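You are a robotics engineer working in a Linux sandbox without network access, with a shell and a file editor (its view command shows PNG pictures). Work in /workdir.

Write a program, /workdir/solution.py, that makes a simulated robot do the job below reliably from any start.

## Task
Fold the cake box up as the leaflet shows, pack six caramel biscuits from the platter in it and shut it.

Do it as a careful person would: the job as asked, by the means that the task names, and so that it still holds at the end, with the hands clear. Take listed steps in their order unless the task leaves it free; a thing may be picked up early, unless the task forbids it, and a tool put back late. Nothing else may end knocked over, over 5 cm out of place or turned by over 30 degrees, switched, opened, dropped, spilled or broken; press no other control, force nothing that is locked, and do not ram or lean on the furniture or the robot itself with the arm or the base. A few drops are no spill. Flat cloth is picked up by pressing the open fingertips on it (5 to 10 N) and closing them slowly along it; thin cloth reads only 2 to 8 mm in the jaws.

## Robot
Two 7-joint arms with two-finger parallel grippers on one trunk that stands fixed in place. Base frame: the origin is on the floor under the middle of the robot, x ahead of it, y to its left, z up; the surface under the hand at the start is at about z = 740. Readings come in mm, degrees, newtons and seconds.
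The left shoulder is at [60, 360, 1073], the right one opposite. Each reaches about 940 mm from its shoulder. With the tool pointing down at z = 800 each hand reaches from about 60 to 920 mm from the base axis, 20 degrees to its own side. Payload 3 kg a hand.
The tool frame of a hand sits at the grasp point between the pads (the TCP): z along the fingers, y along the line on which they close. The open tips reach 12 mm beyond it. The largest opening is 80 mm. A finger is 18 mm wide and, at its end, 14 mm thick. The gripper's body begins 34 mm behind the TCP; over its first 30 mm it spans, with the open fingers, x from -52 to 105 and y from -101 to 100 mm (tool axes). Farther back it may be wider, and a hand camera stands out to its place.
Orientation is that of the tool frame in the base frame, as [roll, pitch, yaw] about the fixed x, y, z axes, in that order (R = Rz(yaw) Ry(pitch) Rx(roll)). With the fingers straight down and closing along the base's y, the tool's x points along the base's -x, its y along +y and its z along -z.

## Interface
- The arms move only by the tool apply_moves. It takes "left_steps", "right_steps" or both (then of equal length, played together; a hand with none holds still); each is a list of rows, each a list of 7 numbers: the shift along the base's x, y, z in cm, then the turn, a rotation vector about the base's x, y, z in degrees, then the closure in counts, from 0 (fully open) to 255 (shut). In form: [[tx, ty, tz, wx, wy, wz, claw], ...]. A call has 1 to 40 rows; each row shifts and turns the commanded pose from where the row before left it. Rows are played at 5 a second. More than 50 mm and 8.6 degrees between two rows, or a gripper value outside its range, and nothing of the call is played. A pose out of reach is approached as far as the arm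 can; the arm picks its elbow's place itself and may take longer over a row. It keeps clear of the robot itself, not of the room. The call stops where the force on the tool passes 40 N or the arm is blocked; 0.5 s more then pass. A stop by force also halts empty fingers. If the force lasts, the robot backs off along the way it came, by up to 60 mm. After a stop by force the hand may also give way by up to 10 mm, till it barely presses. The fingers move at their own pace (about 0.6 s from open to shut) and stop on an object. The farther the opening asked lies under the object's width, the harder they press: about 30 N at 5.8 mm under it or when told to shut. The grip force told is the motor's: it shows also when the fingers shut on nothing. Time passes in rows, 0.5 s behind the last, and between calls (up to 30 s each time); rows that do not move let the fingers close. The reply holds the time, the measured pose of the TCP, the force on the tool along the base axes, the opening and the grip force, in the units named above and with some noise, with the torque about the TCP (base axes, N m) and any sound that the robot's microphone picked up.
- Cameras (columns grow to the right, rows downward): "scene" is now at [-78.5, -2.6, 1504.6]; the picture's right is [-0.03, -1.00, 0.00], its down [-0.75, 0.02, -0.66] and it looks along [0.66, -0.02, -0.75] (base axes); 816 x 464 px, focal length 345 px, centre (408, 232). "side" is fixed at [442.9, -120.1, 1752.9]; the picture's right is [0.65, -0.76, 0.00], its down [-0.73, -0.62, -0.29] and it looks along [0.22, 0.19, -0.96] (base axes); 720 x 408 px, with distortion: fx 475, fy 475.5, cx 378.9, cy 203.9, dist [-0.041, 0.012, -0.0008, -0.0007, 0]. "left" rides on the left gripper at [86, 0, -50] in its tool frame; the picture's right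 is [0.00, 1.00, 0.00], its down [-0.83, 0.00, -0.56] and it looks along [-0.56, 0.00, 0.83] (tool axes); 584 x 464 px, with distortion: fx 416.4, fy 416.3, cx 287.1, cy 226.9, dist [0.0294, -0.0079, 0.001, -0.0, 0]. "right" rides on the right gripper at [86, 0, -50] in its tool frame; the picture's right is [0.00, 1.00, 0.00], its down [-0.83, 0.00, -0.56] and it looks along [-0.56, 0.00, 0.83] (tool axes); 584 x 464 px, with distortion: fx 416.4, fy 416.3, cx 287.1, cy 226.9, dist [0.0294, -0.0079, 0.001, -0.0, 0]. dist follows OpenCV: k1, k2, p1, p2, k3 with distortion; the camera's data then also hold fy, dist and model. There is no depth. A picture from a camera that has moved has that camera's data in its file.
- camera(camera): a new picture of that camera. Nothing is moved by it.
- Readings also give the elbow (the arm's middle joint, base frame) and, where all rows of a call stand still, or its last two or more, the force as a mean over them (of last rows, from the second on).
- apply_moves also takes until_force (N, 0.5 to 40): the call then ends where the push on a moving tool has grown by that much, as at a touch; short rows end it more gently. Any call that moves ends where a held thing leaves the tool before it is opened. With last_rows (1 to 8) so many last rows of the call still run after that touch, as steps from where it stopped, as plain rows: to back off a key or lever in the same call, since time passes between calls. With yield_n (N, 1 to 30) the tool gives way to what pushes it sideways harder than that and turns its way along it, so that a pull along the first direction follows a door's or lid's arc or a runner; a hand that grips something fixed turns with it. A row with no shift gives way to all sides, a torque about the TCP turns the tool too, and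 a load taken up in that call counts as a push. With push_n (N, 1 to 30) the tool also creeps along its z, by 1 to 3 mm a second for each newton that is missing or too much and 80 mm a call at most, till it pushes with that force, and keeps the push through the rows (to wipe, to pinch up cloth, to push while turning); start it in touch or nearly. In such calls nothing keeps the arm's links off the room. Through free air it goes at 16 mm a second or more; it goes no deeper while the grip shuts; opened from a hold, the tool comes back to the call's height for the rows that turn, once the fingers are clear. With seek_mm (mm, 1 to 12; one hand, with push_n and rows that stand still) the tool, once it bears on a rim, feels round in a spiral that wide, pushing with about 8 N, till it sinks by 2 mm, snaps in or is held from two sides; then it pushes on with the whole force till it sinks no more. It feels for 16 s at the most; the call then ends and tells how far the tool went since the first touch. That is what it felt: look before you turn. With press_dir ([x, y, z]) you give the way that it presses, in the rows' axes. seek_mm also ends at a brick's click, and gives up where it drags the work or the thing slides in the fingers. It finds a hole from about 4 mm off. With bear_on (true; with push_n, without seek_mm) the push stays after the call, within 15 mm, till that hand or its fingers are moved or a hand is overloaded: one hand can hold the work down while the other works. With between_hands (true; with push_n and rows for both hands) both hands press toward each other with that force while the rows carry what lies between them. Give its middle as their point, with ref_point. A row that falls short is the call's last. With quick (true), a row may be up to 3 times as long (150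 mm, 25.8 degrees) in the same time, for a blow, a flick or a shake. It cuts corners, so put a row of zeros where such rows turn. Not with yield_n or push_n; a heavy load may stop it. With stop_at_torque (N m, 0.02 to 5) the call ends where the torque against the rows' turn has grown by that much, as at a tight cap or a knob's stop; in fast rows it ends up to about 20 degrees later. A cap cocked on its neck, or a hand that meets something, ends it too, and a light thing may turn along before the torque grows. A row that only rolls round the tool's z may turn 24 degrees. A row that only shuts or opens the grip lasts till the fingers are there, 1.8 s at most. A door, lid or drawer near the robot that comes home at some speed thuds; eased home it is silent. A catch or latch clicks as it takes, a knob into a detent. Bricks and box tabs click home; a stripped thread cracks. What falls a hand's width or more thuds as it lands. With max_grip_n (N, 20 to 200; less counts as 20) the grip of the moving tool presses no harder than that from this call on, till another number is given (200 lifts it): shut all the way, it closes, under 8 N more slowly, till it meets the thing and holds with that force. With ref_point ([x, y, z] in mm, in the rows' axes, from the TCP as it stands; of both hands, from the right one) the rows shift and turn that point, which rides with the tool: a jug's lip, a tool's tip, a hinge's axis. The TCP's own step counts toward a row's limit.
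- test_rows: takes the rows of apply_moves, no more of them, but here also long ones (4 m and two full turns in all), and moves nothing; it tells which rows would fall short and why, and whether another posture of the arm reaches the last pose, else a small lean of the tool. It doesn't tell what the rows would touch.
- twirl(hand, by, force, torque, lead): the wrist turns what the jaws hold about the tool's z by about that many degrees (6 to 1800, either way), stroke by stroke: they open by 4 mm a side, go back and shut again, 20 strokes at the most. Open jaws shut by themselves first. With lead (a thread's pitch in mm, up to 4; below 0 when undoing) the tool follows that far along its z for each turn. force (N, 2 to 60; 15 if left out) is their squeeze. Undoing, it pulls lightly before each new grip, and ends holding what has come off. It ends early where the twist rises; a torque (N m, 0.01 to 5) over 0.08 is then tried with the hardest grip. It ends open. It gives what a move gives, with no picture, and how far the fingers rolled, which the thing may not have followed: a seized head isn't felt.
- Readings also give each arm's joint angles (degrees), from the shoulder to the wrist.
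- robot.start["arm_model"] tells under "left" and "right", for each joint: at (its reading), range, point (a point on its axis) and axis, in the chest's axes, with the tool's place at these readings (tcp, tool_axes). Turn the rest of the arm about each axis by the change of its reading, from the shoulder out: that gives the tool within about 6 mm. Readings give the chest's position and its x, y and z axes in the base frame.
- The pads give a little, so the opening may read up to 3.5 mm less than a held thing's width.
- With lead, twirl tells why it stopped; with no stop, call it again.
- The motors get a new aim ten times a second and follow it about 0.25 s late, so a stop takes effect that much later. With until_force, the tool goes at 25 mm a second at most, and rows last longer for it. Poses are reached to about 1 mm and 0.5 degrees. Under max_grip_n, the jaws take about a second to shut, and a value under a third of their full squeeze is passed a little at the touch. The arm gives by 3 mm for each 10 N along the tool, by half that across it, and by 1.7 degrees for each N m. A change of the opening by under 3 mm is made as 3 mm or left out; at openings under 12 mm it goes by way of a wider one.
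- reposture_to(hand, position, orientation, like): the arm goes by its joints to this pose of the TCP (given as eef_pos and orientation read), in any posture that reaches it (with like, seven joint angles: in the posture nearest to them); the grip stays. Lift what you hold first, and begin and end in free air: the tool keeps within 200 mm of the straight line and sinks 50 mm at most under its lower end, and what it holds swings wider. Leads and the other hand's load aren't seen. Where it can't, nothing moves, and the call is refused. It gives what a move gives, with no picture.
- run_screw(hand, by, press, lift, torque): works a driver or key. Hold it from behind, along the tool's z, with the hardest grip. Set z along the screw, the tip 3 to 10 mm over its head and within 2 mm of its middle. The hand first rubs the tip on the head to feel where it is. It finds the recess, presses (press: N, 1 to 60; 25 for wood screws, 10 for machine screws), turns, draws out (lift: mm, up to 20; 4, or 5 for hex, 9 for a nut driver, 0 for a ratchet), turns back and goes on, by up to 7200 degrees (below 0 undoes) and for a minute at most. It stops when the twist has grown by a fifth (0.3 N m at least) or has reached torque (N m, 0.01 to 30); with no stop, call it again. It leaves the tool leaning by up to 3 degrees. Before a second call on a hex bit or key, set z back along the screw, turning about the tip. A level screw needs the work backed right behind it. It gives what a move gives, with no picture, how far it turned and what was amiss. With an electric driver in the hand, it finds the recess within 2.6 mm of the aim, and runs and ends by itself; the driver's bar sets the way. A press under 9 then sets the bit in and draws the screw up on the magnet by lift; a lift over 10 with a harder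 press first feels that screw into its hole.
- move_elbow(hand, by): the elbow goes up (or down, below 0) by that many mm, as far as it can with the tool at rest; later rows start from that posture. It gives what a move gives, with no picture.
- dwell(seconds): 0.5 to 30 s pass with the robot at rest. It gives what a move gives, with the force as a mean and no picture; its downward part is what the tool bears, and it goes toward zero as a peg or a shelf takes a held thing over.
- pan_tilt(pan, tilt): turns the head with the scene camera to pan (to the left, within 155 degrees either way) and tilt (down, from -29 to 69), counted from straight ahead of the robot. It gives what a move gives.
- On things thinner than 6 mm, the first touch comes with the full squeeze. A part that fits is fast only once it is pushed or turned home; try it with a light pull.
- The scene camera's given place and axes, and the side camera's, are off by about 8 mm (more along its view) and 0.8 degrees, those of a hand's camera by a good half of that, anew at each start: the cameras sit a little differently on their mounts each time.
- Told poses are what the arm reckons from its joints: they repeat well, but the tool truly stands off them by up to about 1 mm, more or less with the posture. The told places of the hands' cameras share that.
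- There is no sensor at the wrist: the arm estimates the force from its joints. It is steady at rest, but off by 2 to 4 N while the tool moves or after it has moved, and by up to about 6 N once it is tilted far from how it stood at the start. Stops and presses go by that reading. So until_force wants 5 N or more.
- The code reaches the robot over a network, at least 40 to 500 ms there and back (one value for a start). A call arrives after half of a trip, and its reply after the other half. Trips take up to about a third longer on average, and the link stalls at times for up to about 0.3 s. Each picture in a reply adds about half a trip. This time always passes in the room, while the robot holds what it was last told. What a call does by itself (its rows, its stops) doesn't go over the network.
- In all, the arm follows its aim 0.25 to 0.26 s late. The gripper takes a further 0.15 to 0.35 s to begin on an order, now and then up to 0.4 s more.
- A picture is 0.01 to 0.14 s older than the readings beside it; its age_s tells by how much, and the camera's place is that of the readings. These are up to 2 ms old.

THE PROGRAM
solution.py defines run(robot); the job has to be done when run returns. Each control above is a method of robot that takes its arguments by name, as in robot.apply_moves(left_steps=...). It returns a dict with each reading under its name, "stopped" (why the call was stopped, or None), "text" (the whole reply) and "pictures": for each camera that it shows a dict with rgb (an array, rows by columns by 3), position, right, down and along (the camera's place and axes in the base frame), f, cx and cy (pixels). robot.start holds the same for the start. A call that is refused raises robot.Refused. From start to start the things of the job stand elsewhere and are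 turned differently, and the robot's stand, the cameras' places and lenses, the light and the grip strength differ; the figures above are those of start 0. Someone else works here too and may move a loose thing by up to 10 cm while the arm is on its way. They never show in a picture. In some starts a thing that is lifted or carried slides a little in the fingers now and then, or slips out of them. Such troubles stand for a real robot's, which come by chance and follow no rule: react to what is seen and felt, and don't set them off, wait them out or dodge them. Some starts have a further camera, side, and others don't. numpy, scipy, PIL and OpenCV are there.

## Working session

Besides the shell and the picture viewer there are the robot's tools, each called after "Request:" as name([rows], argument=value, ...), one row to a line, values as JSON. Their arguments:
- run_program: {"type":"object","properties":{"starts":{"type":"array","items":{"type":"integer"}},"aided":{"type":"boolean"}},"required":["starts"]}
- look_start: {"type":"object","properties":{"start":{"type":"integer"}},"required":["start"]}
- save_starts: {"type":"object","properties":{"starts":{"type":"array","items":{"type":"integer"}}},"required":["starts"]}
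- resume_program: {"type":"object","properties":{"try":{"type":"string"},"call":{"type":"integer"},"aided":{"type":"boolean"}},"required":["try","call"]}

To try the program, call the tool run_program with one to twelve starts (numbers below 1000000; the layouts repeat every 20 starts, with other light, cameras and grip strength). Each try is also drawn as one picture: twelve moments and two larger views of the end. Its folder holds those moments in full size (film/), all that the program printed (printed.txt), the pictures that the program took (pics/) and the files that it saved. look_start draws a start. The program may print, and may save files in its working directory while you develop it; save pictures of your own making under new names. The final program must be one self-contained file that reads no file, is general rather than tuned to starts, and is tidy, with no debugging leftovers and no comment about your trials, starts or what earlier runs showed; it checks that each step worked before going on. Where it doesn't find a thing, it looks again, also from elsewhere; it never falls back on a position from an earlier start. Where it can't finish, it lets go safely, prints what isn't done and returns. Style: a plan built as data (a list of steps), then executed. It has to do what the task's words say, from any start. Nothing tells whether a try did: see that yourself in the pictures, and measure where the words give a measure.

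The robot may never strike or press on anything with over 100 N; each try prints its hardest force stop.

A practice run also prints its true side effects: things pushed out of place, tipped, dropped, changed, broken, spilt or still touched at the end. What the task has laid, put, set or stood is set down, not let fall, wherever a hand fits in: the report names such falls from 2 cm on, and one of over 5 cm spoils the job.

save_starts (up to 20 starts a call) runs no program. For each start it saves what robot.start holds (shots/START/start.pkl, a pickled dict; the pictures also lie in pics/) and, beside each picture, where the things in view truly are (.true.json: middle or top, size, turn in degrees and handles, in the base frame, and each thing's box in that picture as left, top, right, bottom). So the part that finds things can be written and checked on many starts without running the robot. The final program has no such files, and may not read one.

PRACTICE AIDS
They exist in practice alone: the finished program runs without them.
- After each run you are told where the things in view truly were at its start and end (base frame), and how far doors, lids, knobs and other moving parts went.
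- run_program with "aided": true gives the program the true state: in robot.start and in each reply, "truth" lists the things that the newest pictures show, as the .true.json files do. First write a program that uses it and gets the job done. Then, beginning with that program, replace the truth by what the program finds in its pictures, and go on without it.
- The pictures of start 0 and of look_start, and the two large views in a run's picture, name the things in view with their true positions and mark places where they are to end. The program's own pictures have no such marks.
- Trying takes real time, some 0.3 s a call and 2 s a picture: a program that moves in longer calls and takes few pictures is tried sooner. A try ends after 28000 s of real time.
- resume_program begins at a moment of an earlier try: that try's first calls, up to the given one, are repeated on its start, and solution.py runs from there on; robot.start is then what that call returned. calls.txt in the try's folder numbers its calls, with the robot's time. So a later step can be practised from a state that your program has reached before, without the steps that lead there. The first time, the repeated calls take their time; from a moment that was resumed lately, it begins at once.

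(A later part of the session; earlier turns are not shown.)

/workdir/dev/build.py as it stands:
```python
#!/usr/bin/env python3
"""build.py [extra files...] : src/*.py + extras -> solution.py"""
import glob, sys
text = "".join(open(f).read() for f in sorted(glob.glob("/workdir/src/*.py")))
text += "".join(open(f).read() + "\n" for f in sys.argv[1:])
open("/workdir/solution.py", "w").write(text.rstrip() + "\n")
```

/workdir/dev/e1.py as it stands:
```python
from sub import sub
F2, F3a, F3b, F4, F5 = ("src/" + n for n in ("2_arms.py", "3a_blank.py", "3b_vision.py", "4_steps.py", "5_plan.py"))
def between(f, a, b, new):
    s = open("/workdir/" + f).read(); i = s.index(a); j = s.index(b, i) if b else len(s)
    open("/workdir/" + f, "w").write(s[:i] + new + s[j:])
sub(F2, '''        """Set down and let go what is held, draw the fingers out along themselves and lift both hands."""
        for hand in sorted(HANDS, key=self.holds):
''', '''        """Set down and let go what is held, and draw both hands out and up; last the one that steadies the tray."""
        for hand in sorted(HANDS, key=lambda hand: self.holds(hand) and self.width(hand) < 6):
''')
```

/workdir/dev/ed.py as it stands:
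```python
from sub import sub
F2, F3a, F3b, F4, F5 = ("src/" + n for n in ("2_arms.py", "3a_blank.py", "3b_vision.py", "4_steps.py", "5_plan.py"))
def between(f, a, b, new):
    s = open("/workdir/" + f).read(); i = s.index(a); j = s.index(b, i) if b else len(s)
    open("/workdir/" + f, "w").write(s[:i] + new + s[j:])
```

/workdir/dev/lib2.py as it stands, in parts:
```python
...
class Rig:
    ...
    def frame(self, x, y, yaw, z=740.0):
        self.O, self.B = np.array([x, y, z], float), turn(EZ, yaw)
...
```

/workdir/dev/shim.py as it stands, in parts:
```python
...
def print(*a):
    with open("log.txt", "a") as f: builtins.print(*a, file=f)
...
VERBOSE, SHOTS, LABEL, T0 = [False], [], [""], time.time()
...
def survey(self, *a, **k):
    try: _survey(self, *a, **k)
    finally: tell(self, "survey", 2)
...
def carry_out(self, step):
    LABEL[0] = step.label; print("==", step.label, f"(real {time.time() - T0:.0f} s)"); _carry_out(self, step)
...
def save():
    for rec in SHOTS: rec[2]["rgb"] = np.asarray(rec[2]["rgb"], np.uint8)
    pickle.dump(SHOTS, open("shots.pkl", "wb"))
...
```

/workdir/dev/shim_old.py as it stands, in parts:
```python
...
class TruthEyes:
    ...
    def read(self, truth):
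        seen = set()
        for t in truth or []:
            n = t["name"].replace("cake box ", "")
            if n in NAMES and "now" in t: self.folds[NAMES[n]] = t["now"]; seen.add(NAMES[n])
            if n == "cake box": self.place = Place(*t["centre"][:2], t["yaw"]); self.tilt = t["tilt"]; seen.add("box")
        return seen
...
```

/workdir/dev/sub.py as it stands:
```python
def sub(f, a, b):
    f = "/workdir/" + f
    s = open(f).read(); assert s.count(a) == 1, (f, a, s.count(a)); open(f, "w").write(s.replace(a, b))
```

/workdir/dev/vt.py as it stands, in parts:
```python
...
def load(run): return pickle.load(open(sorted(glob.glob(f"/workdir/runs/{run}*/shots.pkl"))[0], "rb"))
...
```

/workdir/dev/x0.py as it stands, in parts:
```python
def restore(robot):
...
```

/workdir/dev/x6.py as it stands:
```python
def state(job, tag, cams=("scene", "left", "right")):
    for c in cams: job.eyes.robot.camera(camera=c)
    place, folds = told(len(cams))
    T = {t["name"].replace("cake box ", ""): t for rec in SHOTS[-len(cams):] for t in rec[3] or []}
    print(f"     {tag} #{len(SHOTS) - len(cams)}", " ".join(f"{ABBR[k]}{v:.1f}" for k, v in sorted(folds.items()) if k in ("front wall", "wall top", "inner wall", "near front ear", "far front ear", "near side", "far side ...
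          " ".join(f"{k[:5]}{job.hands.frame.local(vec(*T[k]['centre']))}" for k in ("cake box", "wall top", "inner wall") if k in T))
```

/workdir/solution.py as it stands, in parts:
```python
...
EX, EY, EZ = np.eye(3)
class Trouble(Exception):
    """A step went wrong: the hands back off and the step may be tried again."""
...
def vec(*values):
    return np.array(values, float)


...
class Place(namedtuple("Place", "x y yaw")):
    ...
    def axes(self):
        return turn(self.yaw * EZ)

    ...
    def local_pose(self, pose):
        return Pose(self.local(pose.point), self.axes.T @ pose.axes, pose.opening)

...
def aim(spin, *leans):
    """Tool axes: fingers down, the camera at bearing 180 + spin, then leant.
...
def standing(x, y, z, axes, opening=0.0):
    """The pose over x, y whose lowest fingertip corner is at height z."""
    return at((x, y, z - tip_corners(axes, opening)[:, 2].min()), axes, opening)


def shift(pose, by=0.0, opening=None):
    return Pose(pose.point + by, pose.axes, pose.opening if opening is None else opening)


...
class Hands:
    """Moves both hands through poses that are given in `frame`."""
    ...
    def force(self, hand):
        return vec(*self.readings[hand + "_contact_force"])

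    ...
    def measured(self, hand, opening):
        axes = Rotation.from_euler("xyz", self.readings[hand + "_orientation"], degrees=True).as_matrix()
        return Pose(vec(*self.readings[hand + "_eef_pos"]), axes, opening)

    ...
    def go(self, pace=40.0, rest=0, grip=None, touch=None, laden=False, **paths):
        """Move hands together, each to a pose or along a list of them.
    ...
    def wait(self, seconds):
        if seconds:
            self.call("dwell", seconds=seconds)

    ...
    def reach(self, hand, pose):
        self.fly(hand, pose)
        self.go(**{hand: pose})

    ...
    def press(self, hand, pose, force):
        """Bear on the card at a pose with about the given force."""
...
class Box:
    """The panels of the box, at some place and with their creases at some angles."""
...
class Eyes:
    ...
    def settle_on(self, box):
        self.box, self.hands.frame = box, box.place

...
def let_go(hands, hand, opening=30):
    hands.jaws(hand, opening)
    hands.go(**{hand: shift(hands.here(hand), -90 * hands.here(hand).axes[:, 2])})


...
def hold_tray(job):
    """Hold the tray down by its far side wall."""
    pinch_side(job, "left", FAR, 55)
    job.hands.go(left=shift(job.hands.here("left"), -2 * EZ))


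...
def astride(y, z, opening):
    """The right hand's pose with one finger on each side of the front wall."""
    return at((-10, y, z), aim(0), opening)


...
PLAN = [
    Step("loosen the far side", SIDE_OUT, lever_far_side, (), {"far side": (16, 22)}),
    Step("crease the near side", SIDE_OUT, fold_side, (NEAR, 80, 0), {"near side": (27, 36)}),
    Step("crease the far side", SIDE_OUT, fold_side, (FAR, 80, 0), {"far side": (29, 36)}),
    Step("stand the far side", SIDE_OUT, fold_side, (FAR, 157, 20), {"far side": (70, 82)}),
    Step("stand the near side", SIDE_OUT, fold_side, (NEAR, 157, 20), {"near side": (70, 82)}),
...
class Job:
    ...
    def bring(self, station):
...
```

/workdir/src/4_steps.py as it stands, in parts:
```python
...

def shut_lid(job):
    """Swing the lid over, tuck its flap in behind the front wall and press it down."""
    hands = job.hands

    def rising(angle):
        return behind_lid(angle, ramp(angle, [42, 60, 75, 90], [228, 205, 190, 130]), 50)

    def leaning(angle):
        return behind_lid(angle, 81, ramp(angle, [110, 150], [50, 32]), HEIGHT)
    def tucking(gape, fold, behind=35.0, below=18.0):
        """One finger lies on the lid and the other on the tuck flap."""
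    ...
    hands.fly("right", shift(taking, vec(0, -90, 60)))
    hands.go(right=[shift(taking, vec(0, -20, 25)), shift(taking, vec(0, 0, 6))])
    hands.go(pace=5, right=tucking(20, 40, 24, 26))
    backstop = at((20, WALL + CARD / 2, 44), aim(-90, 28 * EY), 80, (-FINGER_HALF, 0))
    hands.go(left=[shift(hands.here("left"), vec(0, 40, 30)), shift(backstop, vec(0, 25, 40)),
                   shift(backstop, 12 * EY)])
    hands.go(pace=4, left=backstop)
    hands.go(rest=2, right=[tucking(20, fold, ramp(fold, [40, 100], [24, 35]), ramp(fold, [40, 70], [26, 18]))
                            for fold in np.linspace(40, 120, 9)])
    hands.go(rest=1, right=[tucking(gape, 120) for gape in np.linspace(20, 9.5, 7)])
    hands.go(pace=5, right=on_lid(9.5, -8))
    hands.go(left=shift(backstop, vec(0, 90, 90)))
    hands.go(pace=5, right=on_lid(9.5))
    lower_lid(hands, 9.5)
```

```bash
cd /workdir; cat dev/x6.py; python3 dev/state.py 087_start203 "survey [621]" > dev/x0_203.py; cat > dev/x7.py <<'E'
def run(robot):
  try:
    job = restore(robot); hands, eyes = job.hands, job.eyes
    def st(tag):
        q = hands.frame.local_pose(hands.measured("right", 0))
        state(job, f"{tag} {(q.point + 12 * q.axes[:, 2])} F{(hands.force('right') @ hands.frame.axes).round()}", ("scene", "left"))
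    st("start")
    top = standing(-10, -89, 52, aim(0))
    hands.reach("right", shift(top, 6 * EZ))
    for depth in (2, 4, 6, 8, 10):
        hands.go(pace=2, rest=3, right=shift(top, -depth * EZ)); st(f"depth {depth}")
        hands.go(pace=5, rest=2, right=shift(top, 8 * EZ)); st("   up")
    hands.go(pace=2, rest=3, right=shift(top, -10 * EZ)); hands.wait(20)
    hands.go(pace=5, rest=2, right=shift(top, 8 * EZ)); st("   up after 20 s")
  except Exception: print(traceback.format_exc())
  finally: save()
E
python3 dev/build.py dev/shim.py dev/x0_203.py dev/x6.py dev/x7.py; python3 -m py_compile solution.py
```

```text
def state(job, tag, cams=("scene", "left", "right")):
    for c in cams: job.eyes.robot.camera(camera=c)
    place, folds = told(len(cams))
    T = {t["name"].replace("cake box ", ""): t for rec in SHOTS[-len(cams):] for t in rec[3] or []}
    print(f"     {tag} #{len(SHOTS) - len(cams)}", " ".join(f"{ABBR[k]}{v:.1f}" for k, v in sorted(folds.items()) if k in ("front wall", "wall top", "inner wall", "near front ear", "far front ear", "near side", "far side")),
          " ".join(f"{k[:5]}{job.hands.frame.local(vec(*T[k]['centre']))}" for k in ("cake box", "wall top", "inner wall") if k in T))
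```

Request:
resume_program(try="087_start203", call=329, aided=true)

```text
start 203: the program ran to its end; ended at 676 s after 41 calls; force stops 0; side effects: none; picture: runs/088_start203/film.png
truly, at the start (base frame, mm): cake box middle [619.0, 153.0, 741.0], turned 12.0 degrees; caramel biscuit middle [577.0, -248.0, 758.0], turned 140.0 degrees; cake box inside top [618.0, 155.0, 743.0], turned 12.0 degrees; caramel biscuit middle [551.0, -175.0, 758.0], turned -140.0 degrees; caramel biscuit middle [479.0, -201.0, 758.0], turned 180.0 degrees; caramel biscuit middle [603.0, -322.0, 758.0], turned 60.0 degrees; caramel biscuit middle [505.0, -274.0, 758.0], turned 100.0 degrees; caramel biscuit middle [532.0, -347.0, 758.0], turned 20.0 degrees; cake box left side middle [507.0, 130.0, 741.0], turned to 0.0 degrees (shut 90.0, open 0.0); cake box left front ear middle [531.0, 12.0, 741.0], turned to -0.0 degrees (shut 90.0, open 0.0); cake box front wall middle [643.0, 36.0, 741.0], turned to -0.0 degrees (shut 90.0, open 0.0); cake box wall top middle [648.0, 9.0, 741.0], turned to -0.0 degrees (shut 90.0, open 0.0); cake box left back ear middle [483.0, 246.0, 741.0], turned to 0.0 degrees (shut 90.0, open 0.0); platter middle [541.0, -261.0, 744.0], turned 20.0 degrees; cake box inner wall middle [654.0, -18.0, 741.0], turned to 0.0 degrees (shut 90.0, open 0.0); cake box back wall middle [595.0, 270.0, 741.0], turned to -0.0 degrees (shut 90.0, open 0.0)
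truly, at the end (base frame, mm): cake box middle [464.0, 238.0, 741.0], turned 0.0 degrees; caramel biscuit middle [577.0, -248.0, 758.0], turned 140.0 degrees; cake box inside top [464.0, 240.0, 743.0], turned 0.0 degrees; caramel biscuit middle [551.0, -175.0, 758.0], turned -140.0 degrees; caramel biscuit middle [479.0, -201.0, 758.0], turned 180.0 degrees; caramel biscuit middle [603.0, -322.0, 758.0], turned 60.0 degrees; caramel biscuit middle [505.0, -274.0, 758.0], turned 100.0 degrees; caramel biscuit middle [532.0, -347.0, 758.0], turned 20.0 degrees; cake box wall top middle [464.0, 147.0, 791.0], turned to 87.6 degrees (shut 90.0, open 0.0); cake box inner wall middle [464.0, 151.0, 767.0], turned to 91.5 degrees (shut 90.0, open 0.0); cake box front wall middle [464.0, 143.0, 766.0], turned to 89.4 degrees (shut 90.0, open 0.0); cake box left front ear middle [403.0, 147.0, 766.0], turned to 89.6 degrees (shut 90.0, open 0.0); cake box right front ear middle [524.0, 147.0, 766.0], turned to 89.6 degrees (shut 90.0, open 0.0); cake box left side middle [374.0, 238.0, 766.0], turned to 89.2 degrees (shut 90.0, open 0.0); cake box right side middle [553.0, 239.0, 766.0], turned to 89.9 degrees (shut 90.0, open 0.0); cake box left back ear middle [401.0, 330.0, 766.0], turned to 88.0 degrees (shut 90.0, open 0.0)
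truly, parts that move: cake box left side turns from 90 (shut) to 0 (open) degrees: 0 at the start, 0 to 138.9 on the way, 89.2 at the end; cake box left front ear turns from 90 (shut) to 0 (open) degrees: -0 at the start, -8.9 to 150.4 on the way, 89.6 at the end; cake box front wall turns from 90 (shut) to 0 (open) degrees: -0 at the start, -0.2 to 90.6 on the way, 89.4 at the end; cake box wall top turns from 90 (shut) to 0 (open) degrees: -0 at the start, -0.2 to 97.6 on the way, 87.6 at the end; cake box left back ear turns from 90 (shut) to 0 (open) degrees: 0 at the start, -8.9 to 149.3 on the way, 88 at the end; cake box inner wall turns from 90 (shut) to 0 (open) degrees: 0 at the start, 0 to 109.8 on the way, 91.5 at the end; cake box back wall turns from 90 (shut) to 0 (open) degrees: -0 at the start, -0 to 15.9 on the way, 1.1 at the end; cake box lid flap turns from 90 (shut) to 0 (open) degrees: 0 at the start, 0 to 0.2 on the way, 0.2 at the end
```

```bash
cd /workdir; dev/LL 220
```

```text
/workdir/runs/088_start203
 start [ -0.4 -145.2 207.9] F[-1. 1. -3.] #1 FW89.5 iw98.0 wt81.0
 depth 2 [-10. -88.7 52.3] F[-2. -1. 2.] #3 FW89.7 iw98.0 wt81.0
 up [-10.1 -88.8 59.7] F[-1. 1. -2.] #5 FW89.5 iw98.0 wt81.0
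 depth 4 [ -9.7 -87.9 52.2] F[-1. 0. 7.] #7 FW90.0 iw98.0 wt81.0
 up [ -9.9 -89. 59.6] F[-1. 1. -1.] #9 FW89.5 iw98.0 wt81.0
 depth 6 [ -9.6 -87.9 52. ] F[-3. -3. 10.] #11 FW90.5 iw98.0 wt81.0
 up [-10. -88.6 59.8] F[-0. 1. -1.] #13 FW89.5 iw97.9 wt81.1
 depth 8 [ -9.7 -87.4 51.7] F[-3. -2. 13.] #15 FW90.6 iw95.7 wt83.4
 up [ -9.9 -89.3 59.2] F[-0. 1. -2.] #17 FW89.4 iw95.5 wt83.6
 depth 10 [ -9.5 -87.8 51.6] F[-7. -5. 19.] #19 FW90.6 iw91.8 wt87.3
 up [-10. -88.5 59.6] F[-1. 2. -2.] #21 FW89.4 iw91.7 wt87.4
 up after 20 s [ -9.8 -88.9 59.4] F[-1. 1. -2.] #23 FW89.4 iw91.5 wt87.6
```

```bash
cd /workdir; cat > dev/x7.py <<'E'
def run(robot):
  try:
    job = restore(robot); hands, eyes = job.hands, job.eyes
    def st(tag):
        q = hands.frame.local_pose(hands.measured("right", 0))
        state(job, f"{tag} {(q.point + 12 * q.axes[:, 2])} F{(hands.force('right') @ hands.frame.axes).round()}", ("scene", "left"))
    st("start")
    hold_tray(job)
    hands.reach("right", astride(-90.5, 62, 30))
    hands.go(pace=5, rest=2, right=astride(-90.5, 12, 30))
    VERBOSE[0] = True
    hands.press("right", astride(-90.5, 6, 30), 25); st("pressed")
    hands.go(right=[astride(-90.5, 62, 30), astride(-150, 102, 30)])
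    let_go(hands, "left"); st("after")
    eyes.survey()
  except Exception: print(traceback.format_exc())
  finally: save()
E
python3 dev/build.py dev/shim.py dev/x0_203.py dev/x6.py dev/x7.py; python3 -m py_compile solution.py
```

```text
(no output)
```

Request:
resume_program(try="087_start203", call=329, aided=true)

```text
start 203: the program ran to its end; ended at 659 s after 31 calls; force stops 0; side effects: none; picture: runs/089_start203/film.png
truly, at the start (base frame, mm): cake box middle [619.0, 153.0, 741.0], turned 12.0 degrees; caramel biscuit middle [577.0, -248.0, 758.0], turned 140.0 degrees; cake box inside top [618.0, 155.0, 743.0], turned 12.0 degrees; caramel biscuit middle [551.0, -175.0, 758.0], turned -140.0 degrees; caramel biscuit middle [479.0, -201.0, 758.0], turned 180.0 degrees; caramel biscuit middle [603.0, -322.0, 758.0], turned 60.0 degrees; caramel biscuit middle [505.0, -274.0, 758.0], turned 100.0 degrees; caramel biscuit middle [532.0, -347.0, 758.0], turned 20.0 degrees; cake box left side middle [507.0, 130.0, 741.0], turned to 0.0 degrees (shut 90.0, open 0.0); cake box left front ear middle [531.0, 12.0, 741.0], turned to -0.0 degrees (shut 90.0, open 0.0); cake box front wall middle [643.0, 36.0, 741.0], turned to -0.0 degrees (shut 90.0, open 0.0); cake box wall top middle [648.0, 9.0, 741.0], turned to -0.0 degrees (shut 90.0, open 0.0); cake box left back ear middle [483.0, 246.0, 741.0], turned to 0.0 degrees (shut 90.0, open 0.0); platter middle [541.0, -261.0, 744.0], turned 20.0 degrees; cake box inner wall middle [654.0, -18.0, 741.0], turned to 0.0 degrees (shut 90.0, open 0.0); cake box back wall middle [595.0, 270.0, 741.0], turned to -0.0 degrees (shut 90.0, open 0.0)
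truly, at the end (base frame, mm): cake box middle [462.0, 238.0, 741.0], turned 1.0 degrees; caramel biscuit middle [577.0, -248.0, 758.0], turned 140.0 degrees; cake box inside top [462.0, 240.0, 743.0], turned 1.0 degrees; caramel biscuit middle [551.0, -175.0, 758.0], turned -140.0 degrees; caramel biscuit middle [479.0, -201.0, 758.0], turned 180.0 degrees; caramel biscuit middle [603.0, -322.0, 758.0], turned 60.0 degrees; caramel biscuit middle [505.0, -274.0, 758.0], turned 100.0 degrees; caramel biscuit middle [532.0, -347.0, 758.0], turned 20.0 degrees; cake box wall top middle [463.0, 147.0, 791.0], turned to 88.5 degrees (shut 90.0, open 0.0); cake box front wall middle [463.0, 143.0, 766.0], turned to 89.4 degrees (shut 90.0, open 0.0); cake box inner wall middle [463.0, 151.0, 767.0], turned to 90.7 degrees (shut 90.0, open 0.0); cake box left front ear middle [402.0, 146.0, 766.0], turned to 89.6 degrees (shut 90.0, open 0.0); cake box right front ear middle [523.0, 147.0, 766.0], turned to 89.6 degrees (shut 90.0, open 0.0); cake box lid middle [460.0, 472.0, 742.0], turned to -1.3 degrees (shut 90.0, open 0.0); cake box lid flap middle [459.0, 581.0, 742.0], turned to 0.2 degrees (shut 90.0, open 0.0); cake box right lid wing middle [564.0, 476.0, 742.0], turned to 1.0 degrees (shut 90.0, open 0.0)
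truly, parts that move: cake box left side turns from 90 (shut) to 0 (open) degrees: 0 at the start, 0 to 89.2 on the way, 89.2 at the end; cake box left front ear turns from 90 (shut) to 0 (open) degrees: -0 at the start, -0 to 90.7 on the way, 89.6 at the end; cake box front wall turns from 90 (shut) to 0 (open) degrees: -0 at the start, -0 to 90.5 on the way, 89.4 at the end; cake box wall top turns from 90 (shut) to 0 (open) degrees: -0 at the start, -0 to 88.5 on the way, 88.5 at the end; cake box left back ear turns from 90 (shut) to 0 (open) degrees: 0 at the start, 0 to 88.1 on the way, 88.1 at the end; cake box inner wall turns from 90 (shut) to 0 (open) degrees: 0 at the start, 0 to 98 on the way, 90.7 at the end; cake box back wall turns from 90 (shut) to 0 (open) degrees: -0 at the start, -0 to 1.1 on the way, 1.1 at the end; cake box right front ear turns from 90 (shut) to 0 (open) degrees: 89.6 at the start, 89.6 to 90.1 on the way, 89.6 at the end
```

```bash
cd /workdir; dev/LL 220
```

```text
/workdir/runs/089_start203
 start [ -0.4 -145.1 207.7] F[-1. 1. -3.] #1 FW89.5 iw98.0 wt81.0
 [641] apply R[-10. -90. 5.] F[-2. 0. 15.] w29.9 
 [642] apply R[-10. -91. 5.] F[-1. 2. 19.] w29.9 
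 [642] apply R[-10. -90. 5.] F[-2. 1. 23.] w29.9 
 pressed [-10.1 -90.2 5. ] F[-2. 1. 23.] #4 FW90.5 iw90.8 wt88.4
 [644] apply R[ -9. -150. 100.] F[-0. 1. -3.] w29.9 
 [646] apply L[89. 56. 20.] F[-0. -1. 1.] w29.6 
 [648] apply L[ 89. 79. 104.] F[ 1. -1. 1.] w29.6 
 after [ -9.3 -150.1 100.8] F[-1. -0. -2.] #6 FW89.4 iw90.7 wt88.5
 [649] apply R[ -10. -151. 152.] F[-1. 0. -2.] w29.9 
 [652] repos R[ -1. -145. 208.] F[-2. -0. -1.] w29.9 
 [654] apply R[ -2. -145. 208.] F[-2. -0. -1.] w79.6 
 [655] apply L[ 89. 79. 152.] F[ 0. -1. -0.] w29.6 
 [657] repos L[ 2. 265. 208.] F[-1. 2. 0.] w29.6 
 [659] apply L[ 2. 265. 208.] F[-1. 2. 0.] w79.9 
 survey [659] #8 [460.8 238.5 0.6] err[-1. 1. 0.] 0.96 FW89 wt86/88 iw93/91 nbe89 fbe88 
```

```bash
cd /workdir/dev; cp ed.py e1.py; cat >> e1.py <<'E'
sub(F4, '''    hands.go(pace=5, rest=2, right=astride(-90.5, 12, 30))
''', '''    hands.go(pace=5, rest=2, right=astride(-90.5, 12, 30))
    if hands.clicks:
        hands.press("right", astride(-90.5, 6, 30), 25)     # the palm seats the tabs fully
''')
E
python3 e1.py; cd ..; grep -n "palm" src/4_steps.py; grep -n "tuck the lid" -B2 -A3 runs/087_start203/log.txt | cut -c1-220; grep camera runs/087_start203/calls.txt | tail -14
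```

```text
227:        hands.press("right", astride(-90.5, 6, 30), 25)     # the palm seats the tabs fully
69- survey grip 0.0
70- survey [1092] #107 [491.3 174.3  15. ] err[-2.  0.  0.] 0.94 FW89 wt86/81 iw93/98 tf53 ns91 nw93 nfe88 nbe89 fs91 fw95/97 ffe88 fbe90 [[-33, 5], [33, 5], [34, 54], [-36, 54], [-34, -44], [34, -45]] 
71:== tuck the lid in (real 807 s)
72- survey [1168] #110 [492.1 170.8  15.3] err[-2.  0.  0.] 0.93 FW91 wt86/81 iw93/98 bw89 l89/92 tf88 ns91 nw93 nfe88 nbe89 fs91 fw95 ffe88 fbe90  
73-== press the lid home (real 884 s)
74- survey [1168] #112 [492.1 170.9  15.2] err[-2.  0.  0.] 0.96 FW91 wt86/81 iw93/98 bw89 l89/92 tf88 ns91 nw93 nfe88 nbe89 fs91 fw95 ffe88 fbe90  
569 1057.2 s camera
570 1057.3 s camera
571 1057.6 s camera
575 1063.4 s camera
589 1092.6 s camera
590 1092.7 s camera
593 1096.5 s camera
624 1167.7 s camera
625 1167.8 s camera
626 1168.6 s camera
627 1168.7 s camera
630 1174.2 s camera
638 1186.9 s camera
639 1187.0 s camera
```

```bash
cd /workdir; python3 dev/state.py 087_start203 "survey [1092]" > dev/x0_203b.py; cat > dev/x8.py <<'E'
import inspect
def run(robot):
  try:
    job = restore(robot); hands, eyes = job.hands, job.eyes
    go = Hands.go
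    def go2(self, *a, **k):
        go(self, *a, **k)
        fr = inspect.stack()[1]
        if BREAK and fr.function in ("shut_lid", "lower_lid") and BREAK[0] in "".join(fr.code_context):
            BREAK.pop(0); raise Trouble("TEST")
    Hands.go = go2
    eyes.settle_on(Box(vec(*eyes.box.place) + ERR, eyes.box.folds))
    job.bring = lambda station, bring=job.bring, n=[0]: (n.append(0), len(n) > 2 and bring(station))
    for step in PLAN[-3:]: job.carry_out(step)
  except Exception: print(traceback.format_exc())
  finally: save()
BREAK = ["np.linspace(135, 156, 5)", "np.linspace(20, 9.5, 7)"]
ERR = (0, 0, 0)
E
python3 dev/build.py dev/shim.py dev/x0_203b.py dev/x6.py dev/x8.py; python3 -m py_compile solution.py
```

```text
(no output)
```

Request:
resume_program(try="087_start203", call=590, aided=true)

```text
start 203: the program ran to its end; ended at 1261 s after 84 calls; force stops 0; side effects: none; picture: runs/090_start203/film.png
truly, at the start (base frame, mm): cake box middle [619.0, 153.0, 741.0], turned 12.0 degrees; caramel biscuit middle [577.0, -248.0, 758.0], turned 140.0 degrees; cake box inside top [618.0, 155.0, 743.0], turned 12.0 degrees; caramel biscuit middle [551.0, -175.0, 758.0], turned -140.0 degrees; caramel biscuit middle [479.0, -201.0, 758.0], turned 180.0 degrees; caramel biscuit middle [603.0, -322.0, 758.0], turned 60.0 degrees; caramel biscuit middle [505.0, -274.0, 758.0], turned 100.0 degrees; caramel biscuit middle [532.0, -347.0, 758.0], turned 20.0 degrees; cake box left side middle [507.0, 130.0, 741.0], turned to 0.0 degrees (shut 90.0, open 0.0); cake box left front ear middle [531.0, 12.0, 741.0], turned to -0.0 degrees (shut 90.0, open 0.0); cake box front wall middle [643.0, 36.0, 741.0], turned to -0.0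 degrees (shut 90.0, open 0.0); cake box wall top middle [648.0, 9.0, 741.0], turned to -0.0 degrees (shut 90.0, open 0.0); cake box left back ear middle [483.0, 246.0, 741.0], turned to 0.0 degrees (shut 90.0, open 0.0); platter middle [541.0, -261.0, 744.0], turned 20.0 degrees; cake box inner wall middle [654.0, -18.0, 741.0], turned to 0.0 degrees (shut 90.0, open 0.0); cake box back wall middle [595.0, 270.0, 741.0], turned to -0.0 degrees (shut 90.0, open 0.0)
truly, at the end (base frame, mm): cake box middle [532.0, 192.0, 741.0], turned 17.0 degrees; caramel biscuit middle [551.0, 255.0, 753.0], turned -49.0 degrees; cake box inside top [532.0, 194.0, 743.0], turned 17.0 degrees; caramel biscuit middle [483.0, 235.0, 753.0], turned -89.0 degrees; caramel biscuit middle [565.0, 206.0, 753.0], turned -129.0 degrees; caramel biscuit middle [498.0, 188.0, 753.0], turned -169.0 degrees; caramel biscuit middle [580.0, 156.0, 753.0], turned 151.0 degrees; caramel biscuit middle [513.0, 138.0, 753.0], turned 111.0 degrees; cake box wall top middle [558.0, 105.0, 791.0], turned to 81.0 degrees (shut 90.0, open 0.0); cake box lid flap middle [556.0, 113.0, 770.0], turned to 87.1 degrees (shut 90.0, open 0.0); cake box front wall middle [559.0, 101.0, 766.0], turned to 89.5 degrees (shut 90.0, open 0.0); cake box inner wall middle [557.0, 108.0, 767.0], turned to 98.0 degrees (shut 90.0, open 0.0); cake box lid middle [530.0, 199.0, 790.0], turned to 92.6 degrees (shut 90.0, open 0.0); cake box right front ear middle [616.0, 122.0, 766.0], turned to 89.6 degrees (shut 90.0, open 0.0); cake box left lid wing middle [451.0, 172.0, 771.0], turned to 93.6 degrees (shut 90.0, open 0.0); cake box left side middle [446.0, 167.0, 766.0], turned to 90.2 degrees (shut 90.0, open 0.0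)
truly, parts that move: cake box left side turns from 90 (shut) to 0 (open) degrees: 0 at the start, 0 to 90.2 on the way, 90.2 at the end; cake box left front ear turns from 90 (shut) to 0 (open) degrees: -0 at the start, -0 to 89.6 on the way, 89.6 at the end; cake box front wall turns from 90 (shut) to 0 (open) degrees: -0 at the start, -0 to 89.5 on the way, 89.5 at the end; cake box wall top turns from 90 (shut) to 0 (open) degrees: -0 at the start, -0 to 81 on the way, 81 at the end; cake box left back ear turns from 90 (shut) to 0 (open) degrees: 0 at the start, 0 to 90.1 on the way, 89.4 at the end; cake box inner wall turns from 90 (shut) to 0 (open) degrees: 0 at the start, 0 to 98 on the way, 98 at the end; cake box back wall turns from 90 (shut) to 0 (open) degrees: -0 at the start, -0 to 90.5 on the way, 87.4 at the end; cake box right front ear turns from 90 (shut) to 0 (open) degrees: 89.6 at the start, 89.6 to 89.6 on the way, 89.6 at the end
```

```bash
cd /workdir; dev/LL 220
```

```text
/workdir/runs/090_start203
== tuck the lid in (real 296 s)
tuck the lid in: TEST
 survey [1151] #2 [491.6 172.3 15.8] err[-1. 3. 0.] 0.75 FW85/90 wt97/81 iw96/98 bw60 l0/27 tf53 nw104/94 nbe89 fw100/97 fbe91 [[-34, 3], [-36, 52], [33, 52], [34, 2], [-34, -47], [34, -48]] 
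tuck the lid in: TEST
 survey [1217] #5 [487.3 178.3 16.3] err[-2. -1. 0.] 0.85 FW90 wt95/81 iw93/98 bw88 l83 tf54/91/90 nw104/94 nbe89 fw100 fbe91 
 survey [1220] #7 [487.5 179.1 16.3] err[-2. 0. 0.] 0.97 FW90 wt94/81 iw93/98 bw90 l81/84 tf89/91/90 nw104/94 nbe89 fw100 fbe91 
== press the lid home (real 428 s)
 survey [1242] #10 [487.5 179.2 16.5] err[-1. 0. -1.] 0.99 FW90 wt94/81 iw93/98 bw91 l88/93 tf88 nw104/94 nbe89 fw100 fbe91 
== slide the box clear of the edge (real 441 s)
 survey [1260] #13 [530.9 192.4 16.4] err[-1. 0. -1.] 0.99 FW90 wt94/81 iw93/98 bw91 l88/93 tf88 nw104/94 nbe89 fw100 fbe91 
```

```bash
cd /workdir; python3 - <<'E'
import re
s=open('src/4_steps.py').read()
f=s[s.index('def shut_lid(job):'):]
f=f.replace('def shut_lid','def bad_lid').replace('np.linspace(40, 120, 9)','np.linspace(40, 62, 4)').replace('tucking(gape, 120)','tucking(gape, 62)')
open('dev/x9.py','w').write(f+'''
def run(robot):
  try:
    job = restore(robot); hands, eyes = job.hands, job.eyes
    acts = [bad_lid]
    step = PLAN[-3]._replace(action=lambda job: (acts.pop() if acts else shut_lid)(job))
    for step in [step] + PLAN[-2:]: job.carry_out(step)
  except Exception: print(traceback.format_exc())
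  finally: save()
''')
E
python3 dev/build.py dev/shim.py dev/x0_203b.py dev/x6.py dev/x9.py; python3 -m py_compile solution.py
```

```text
(no output)
```

Request:
resume_program(try="087_start203", call=590, aided=true)

```text
start 203: the program ran to its end; ended at 1360 s after 121 calls; force stops 4, the hardest at 55 N; side effects: cake box lid is still touched; picture: runs/091_start203/film.png
truly, at the start (base frame, mm): cake box middle [619.0, 153.0, 741.0], turned 12.0 degrees; caramel biscuit middle [577.0, -248.0, 758.0], turned 140.0 degrees; cake box inside top [618.0, 155.0, 743.0], turned 12.0 degrees; caramel biscuit middle [551.0, -175.0, 758.0], turned -140.0 degrees; caramel biscuit middle [479.0, -201.0, 758.0], turned 180.0 degrees; caramel biscuit middle [603.0, -322.0, 758.0], turned 60.0 degrees; caramel biscuit middle [505.0, -274.0, 758.0], turned 100.0 degrees; caramel biscuit middle [532.0, -347.0, 758.0], turned 20.0 degrees; cake box left side middle [507.0, 130.0, 741.0], turned to 0.0 degrees (shut 90.0, open 0.0); cake box left front ear middle [531.0, 12.0, 741.0], turned to -0.0 degrees (shut 90.0, open 0.0); cake box front wall middle [643.0, 36.0, 741.0], turned to -0.0 degrees (shut 90.0, open 0.0); cake box wall top middle [648.0, 9.0, 741.0], turned to -0.0 degrees (shut 90.0, open 0.0); cake box left back ear middle [483.0, 246.0, 741.0], turned to 0.0 degrees (shut 90.0, open 0.0); platter middle [541.0, -261.0, 744.0], turned 20.0 degrees; cake box inner wall middle [654.0, -18.0, 741.0], turned to 0.0 degrees (shut 90.0, open 0.0); cake box back wall middle [595.0, 270.0, 741.0], turned to -0.0 degrees (shut 90.0, open 0.0)
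truly, at the end (base frame, mm): cake box middle [514.0, 51.0, 741.0], turned -9.0 degrees; caramel biscuit middle [555.0, 112.0, 753.0], turned -71.0 degrees; cake box inside top [514.0, 53.0, 743.0], turned -9.0 degrees; caramel biscuit middle [485.0, 116.0, 753.0], turned -112.0 degrees; caramel biscuit middle [551.0, 59.0, 753.0], turned -150.0 degrees; caramel biscuit middle [481.0, 66.0, 753.0], turned 167.0 degrees; caramel biscuit middle [546.0, 7.0, 753.0], turned 129.0 degrees; caramel biscuit middle [475.0, 14.0, 753.0], turned 88.0 degrees; cake box right lid wing middle [604.0, 92.0, 853.0], turned to 97.2 degrees (shut 90.0, open 0.0); cake box lid middle [525.0, 122.0, 860.0], turned to 61.7 degrees (shut 90.0, open 0.0); cake box lid flap middle [515.0, 57.0, 944.0], turned to 33.1 degrees (shut 90.0, open 0.0); cake box right back ear middle [589.0, 133.0, 766.0], turned to 88.3 degrees (shut 90.0, open 0.0); cake box right side middle [602.0, 38.0, 766.0], turned to 91.0 degrees (shut 90.0, open 0.0); cake box back wall middle [530.0, 157.0, 763.0], turned to 60.4 degrees (shut 90.0, open 0.0); cake box wall top middle [501.0, -39.0, 791.0], turned to 81.0 degrees (shut 90.0, open 0.0); cake box left lid wing middle [439.0, 116.0, 853.0], turned to 94.1 degrees (shut 90.0, open 0.0)
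truly, parts that move: cake box left side turns from 90 (shut) to 0 (open) degrees: 0 at the start, 0 to 91 on the way, 90.4 at the end; cake box left front ear turns from 90 (shut) to 0 (open) degrees: -0 at the start, -0 to 89.6 on the way, 89.6 at the end; cake box front wall turns from 90 (shut) to 0 (open) degrees: -0 at the start, -0 to 89.5 on the way, 89.5 at the end; cake box wall top turns from 90 (shut) to 0 (open) degrees: -0 at the start, -0 to 81 on the way, 81 at the end; cake box left back ear turns from 90 (shut) to 0 (open) degrees: 0 at the start, 0 to 93.5 on the way, 88.5 at the end; cake box inner wall turns from 90 (shut) to 0 (open) degrees: 0 at the start, 0 to 98.1 on the way, 98.1 at the end; cake box back wall turns from 90 (shut) to 0 (open) degrees: -0 at the start, -0 to 90.5 on the way, 60.4 at the end; cake box right lid wing turns from 90 (shut) to 0 (open) degrees: 97.2 at the start, 96.7 to 97.3 on the way, 97.2 at the end
```

```bash
cd /workdir; dev/LL 220
```

```text
/workdir/runs/091_start203
== tuck the lid in (real 1 s)
 survey [1160] #0 [491.3 174.3 15. ] err[-2. 0. 0.] 0.96 FW89 wt86/81 iw93/98 tf53 nw93 nbe89 fw95/97 fbe90 [[-33, 5], [33, 5], [34, 54], [-36, 54], [-34, -44], [34, -45]] 
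tuck the lid in: a move was refused: it found no way there; nothing moved
 survey [1178] #2 [490. 174. 15.9] err[-2. 0. 0.] 0.87 FW90 wt86/81 iw93/98 bw54 l0/55 tf53/33 nw93 nbe89 fw98 fbe90 [[-35, 56], [35, 5], [-33, 6], [35, 55], [-33, -44], [37, -45]] 
 [1198] apply L[-35. 65. 118.] F[5. 5. 5.] w9.5 ['stopped in row 8 (left hand): the force on the tool passed its limit at 53 N (the readings are from after the ']
tuck the lid in: a move was stopped: stopped in row 8 (left hand): the force on the tool passed its limit at 53 N (the readings are from after the stop); the commanded pose is now the measured one
 survey [1223] #5 [493.9 165. 15.1] err[ 0. -4. 0.] 0.67 FW95/90 wt86/81 iw104/98 bw87 l0/57 tf53/33 nw93 nbe23 fw99/97 fbe90 [[-34, 10], [36, 7], [35, 58], [-36, 59], [-35, -41], [36, -41]] 
 [1247] apply L[-37. 69. 118.] F[2. 5. 6.] w9.5 ['stopped in row 8 (left hand): the force on the tool passed its limit at 55 N (the readings are from after the ']
tuck the lid in: a move was stopped: stopped in row 8 (left hand): the force on the tool passed its limit at 55 N (the readings are from after the stop); the commanded pose is now the measured one
 survey [1272] #8 [496. 159.4 14.4] err[ 0. -4. 0.] 0.67 FW94/90 wt86/81 iw104/98 bw87 l0/57 tf53/33 nw95 nbe30 fw99 fbe90 [[35, 7], [-34, 10], [-35, 60], [35, 59], [-34, -41], [37, -42]] 
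tuck the lid in: the box has been moved
 survey [1296] #11 [504.9 136.4 8.7] err[-1. 0. 0.] 0.61 FW89 wt85/81 iw103/98 bw90 l0/57 tf53/33 nw96/94 nbe6 fw99 fbe90 [[35, 5], [-34, 6], [-36, 55], [34, 55], [-35, -45], [37, -46]] 
 [1306] apply L[ 92. 30. 142.] F[2. 1. 1.] w43.9 ['stopped in row 2 (left hand): the force on the tool passed its limit at 40 N (the readings are from after the ']
tuck the lid in: a move was stopped: stopped in row 2 (left hand): the force on the tool passed its limit at 40 N (the readings are from after the stop); the commanded pose is now the measured one
 survey [1323] #14 [509.7 107.9 2. ] err[0. 1. 0.] 0.56 FW88 wt85/81 iw103/98 bw87 l0/57 tf53/33 nw92/94 nbe94 fw95/97 fbe90 [[-35, 7], [34, 9], [-38, 56], [32, 60], [-35, -44], [37, -44]] 
 [1334] apply L[ 92. 30. 143.] F[0. 1. 0.] w43.9 ['stopped in row 2 (left hand): the force on the tool passed its limit at 40 N (the readings are from after the ']
tuck the lid in: a move was stopped: stopped in row 2 (left hand): the force on the tool passed its limit at 40 N (the readings are from after the stop); the commanded pose is now the measured one
 survey [1351] #17 [511.9 77.9 -4. ] err[-1. 1. 0.] 0.61 FW88 wt85/81 iw103/98 bw81 l10/57 tf53/33 nw89/94 nbe94 fw96 fbe90 [[-38, 57], [-34, 8], [35, 11], [37, -42], [-34, -43]] strays [[31. 62.]]
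tuck the lid in: the box has been moved
Traceback (most recent call last):
 File "solution.py", line 1641, in run
 for step in [step] + PLAN[-2:]: job.carry_out(step)
 ~~~~~~~~~~~~~^^^^^^
 File "solution.py", line 1547, in carry_out
 LABEL[0] = step.label; print("==", step.label, f"(real {time.time() - T0:.0f} s)"); _carry_out(self, step)
 ~~~~~~~~~~^^^^^^^^^^^^
 File "solution.py", line 1478, in carry_out
 raise Trouble(f"{TRIES} tries to {step.label} failed")
<run_path>.Trouble: 7 tries to tuck the lid in failed
```

```bash
cd /workdir; ls runs/091_start203 runs/091_start203/film; sed -n 30,62p runs/091_start203/calls.txt | cut -c1-170
```

```text
runs/091_start203:
calls.txt
film
film.png
log.txt
pics
printed.txt
shots.pkl
solution.py

runs/091_start203/film:
00_1093s.png
01_1093s.png
02_1093s.png
03_1152s.png
04_1152s.png
05_1214s.png
06_1214s.png
07_1280s.png
08_1280s.png
09_1348s.png
10_1348s.png
11_1360s.png
30 56.5 s reposture_to
31 58.7 s apply_moves
32 59.7 s reposture_to
33 61.8 s apply_moves
34 61.9 s camera
35 62.0 s camera
36 63.6 s apply_moves
37 65.0 s apply_moves
38 66.8 s apply_moves
39 67.9 s apply_moves
40 68.9 s apply_moves
41 69.9 s reposture_to
42 71.8 s apply_moves
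43 72.8 s apply_moves
44 75.6 s reposture_to
45 77.6 s apply_moves
46 77.7 s camera
47 77.8 s camera
48 81.2 s reposture_to
49 83.2 s apply_moves
50 85.2 s reposture_to
51 87.4 s apply_moves
52 87.4 s camera
53 87.5 s camera
54 89.4 s apply_moves
55 91.6 s apply_moves
56 97.2 s apply_moves
57 101.1 s apply_moves
58 102.1 s apply_moves
59 103.7 s apply_moves
60 105.7 s reposture_to
61 107.6 s apply_moves
62 108.6 s apply_moves
```

View /workdir/runs/091_start203/film.png

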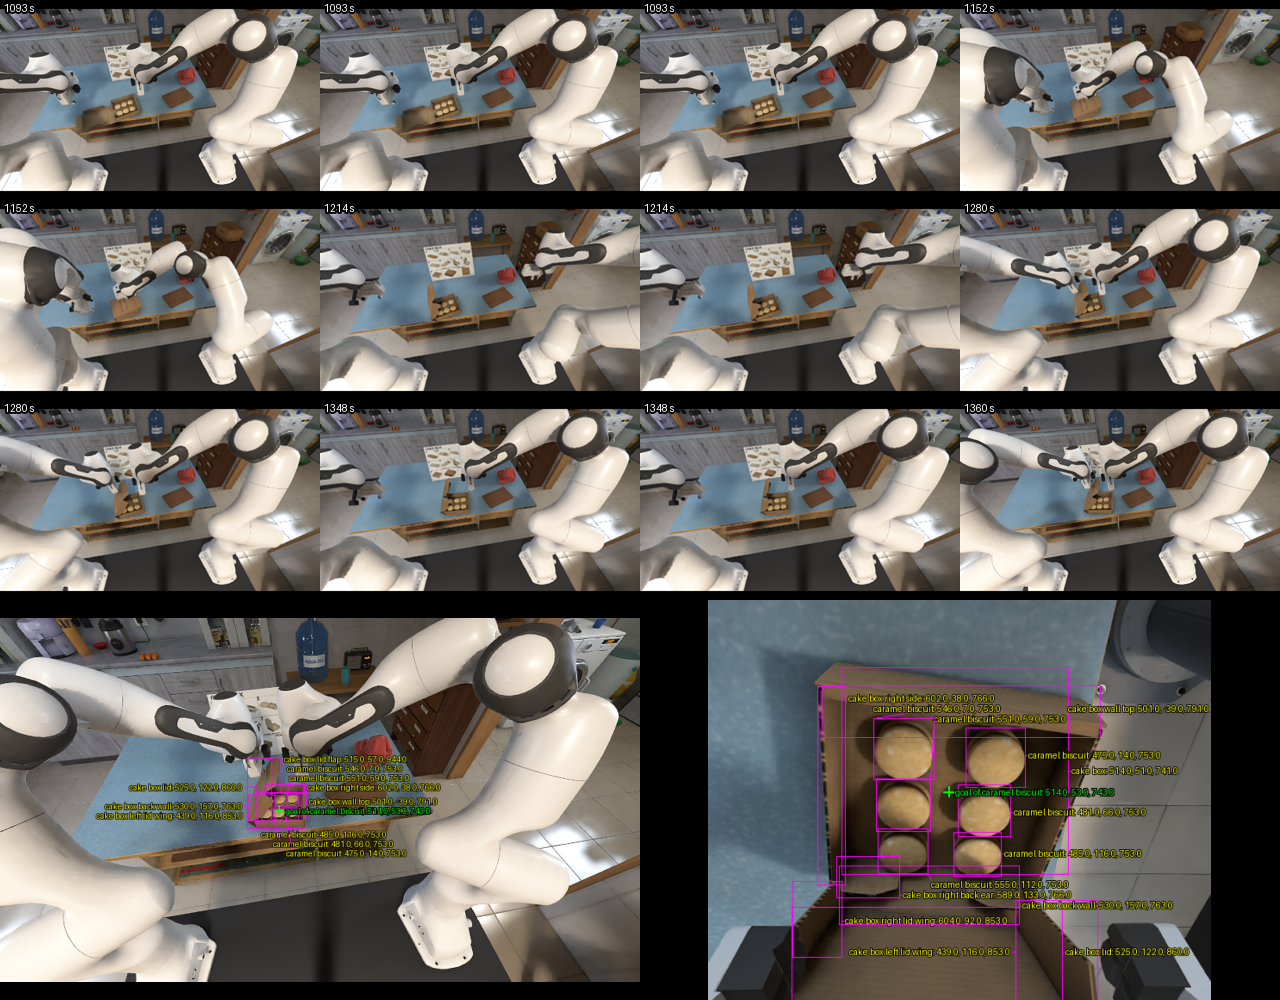

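```bash
cd /workdir; awk '$1>=614 && $1<=640' runs/091_start203/calls.txt | cut -c1-60 | paste - - -; awk '$1>=614 && $1<=628' runs/087_start203/calls.txt | cut -c1-60 | paste - - -; python3 - <<'E'
import pickle,numpy as np
from PIL import Image
S=pickle.load(open('runs/091_start203/shots.pkl','rb'))
print([(i,s[1]) for i,s in enumerate(S)][:8])
for i in (2,3):
    print([(t['name'][9:],t.get('now')) for t in S[i][3] if 'now' in t])
Image.fromarray(np.hstack([S[2][2]['rgb'],S[3][2]['rgb']])).save('v/a.png')
E
```

```text
614 1140.1 s apply_moves	615 1141.4 s apply_moves	616 1142.7 s apply_moves
617 1143.7 s apply_moves	618 1146.3 s apply_moves	619 1151.8 s dwell
620 1153.8 s apply_moves	621 1157.0 s reposture_to	622 1158.7 s apply_moves
623 1159.5 s apply_moves	624 1163.7 s reposture_to	625 1171.2 s reposture_to
626 1173.7 s reposture_to	627 1177.9 s reposture_to	628 1178.0 s camera
629 1178.1 s camera	630 1180.5 s reposture_to	631 1182.2 s apply_moves
632 1182.3 s camera	633 1183.6 s apply_moves	634 1185.4 s apply_moves
635 1187.5 s reposture_to	636 1189.5 s apply_moves	637 1190.3 s apply_moves
638 1191.8 s apply_moves	639 1196.2 s apply_moves	640 1198.4 s apply_moves
614 1141.9 s apply_moves	615 1143.2 s apply_moves	616 1144.2 s apply_moves
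617 1146.8 s apply_moves	618 1152.3 s dwell	619 1154.3 s apply_moves
620 1157.5 s reposture_to	621 1159.2 s apply_moves	622 1160.0 s apply_moves
623 1167.6 s reposture_to	624 1167.7 s camera	625 1167.8 s camera
626 1168.6 s camera	627 1168.7 s camera	628 1172.3 s reposture_to
[(0, 'scene'), (1, 'right'), (2, 'left'), (3, 'right'), (4, 'right'), (5, 'left'), (6, 'right'), (7, 'right')]
[('wall top', 81.0), ('lid', 55.1), ('right lid wing', 96.7), ('lid flap', 33.0), ('front wall', 89.5), ('inner wall', 98.0), ('left side', 89.4), ('left lid wing', 93.7)]
[('wall top', 81.0), ('lid', 55.1), ('right lid wing', 96.7), ('lid flap', 33.0), ('front wall', 89.5), ('inner wall', 98.0), ('left side', 89.4), ('left lid wing', 93.7)]
```

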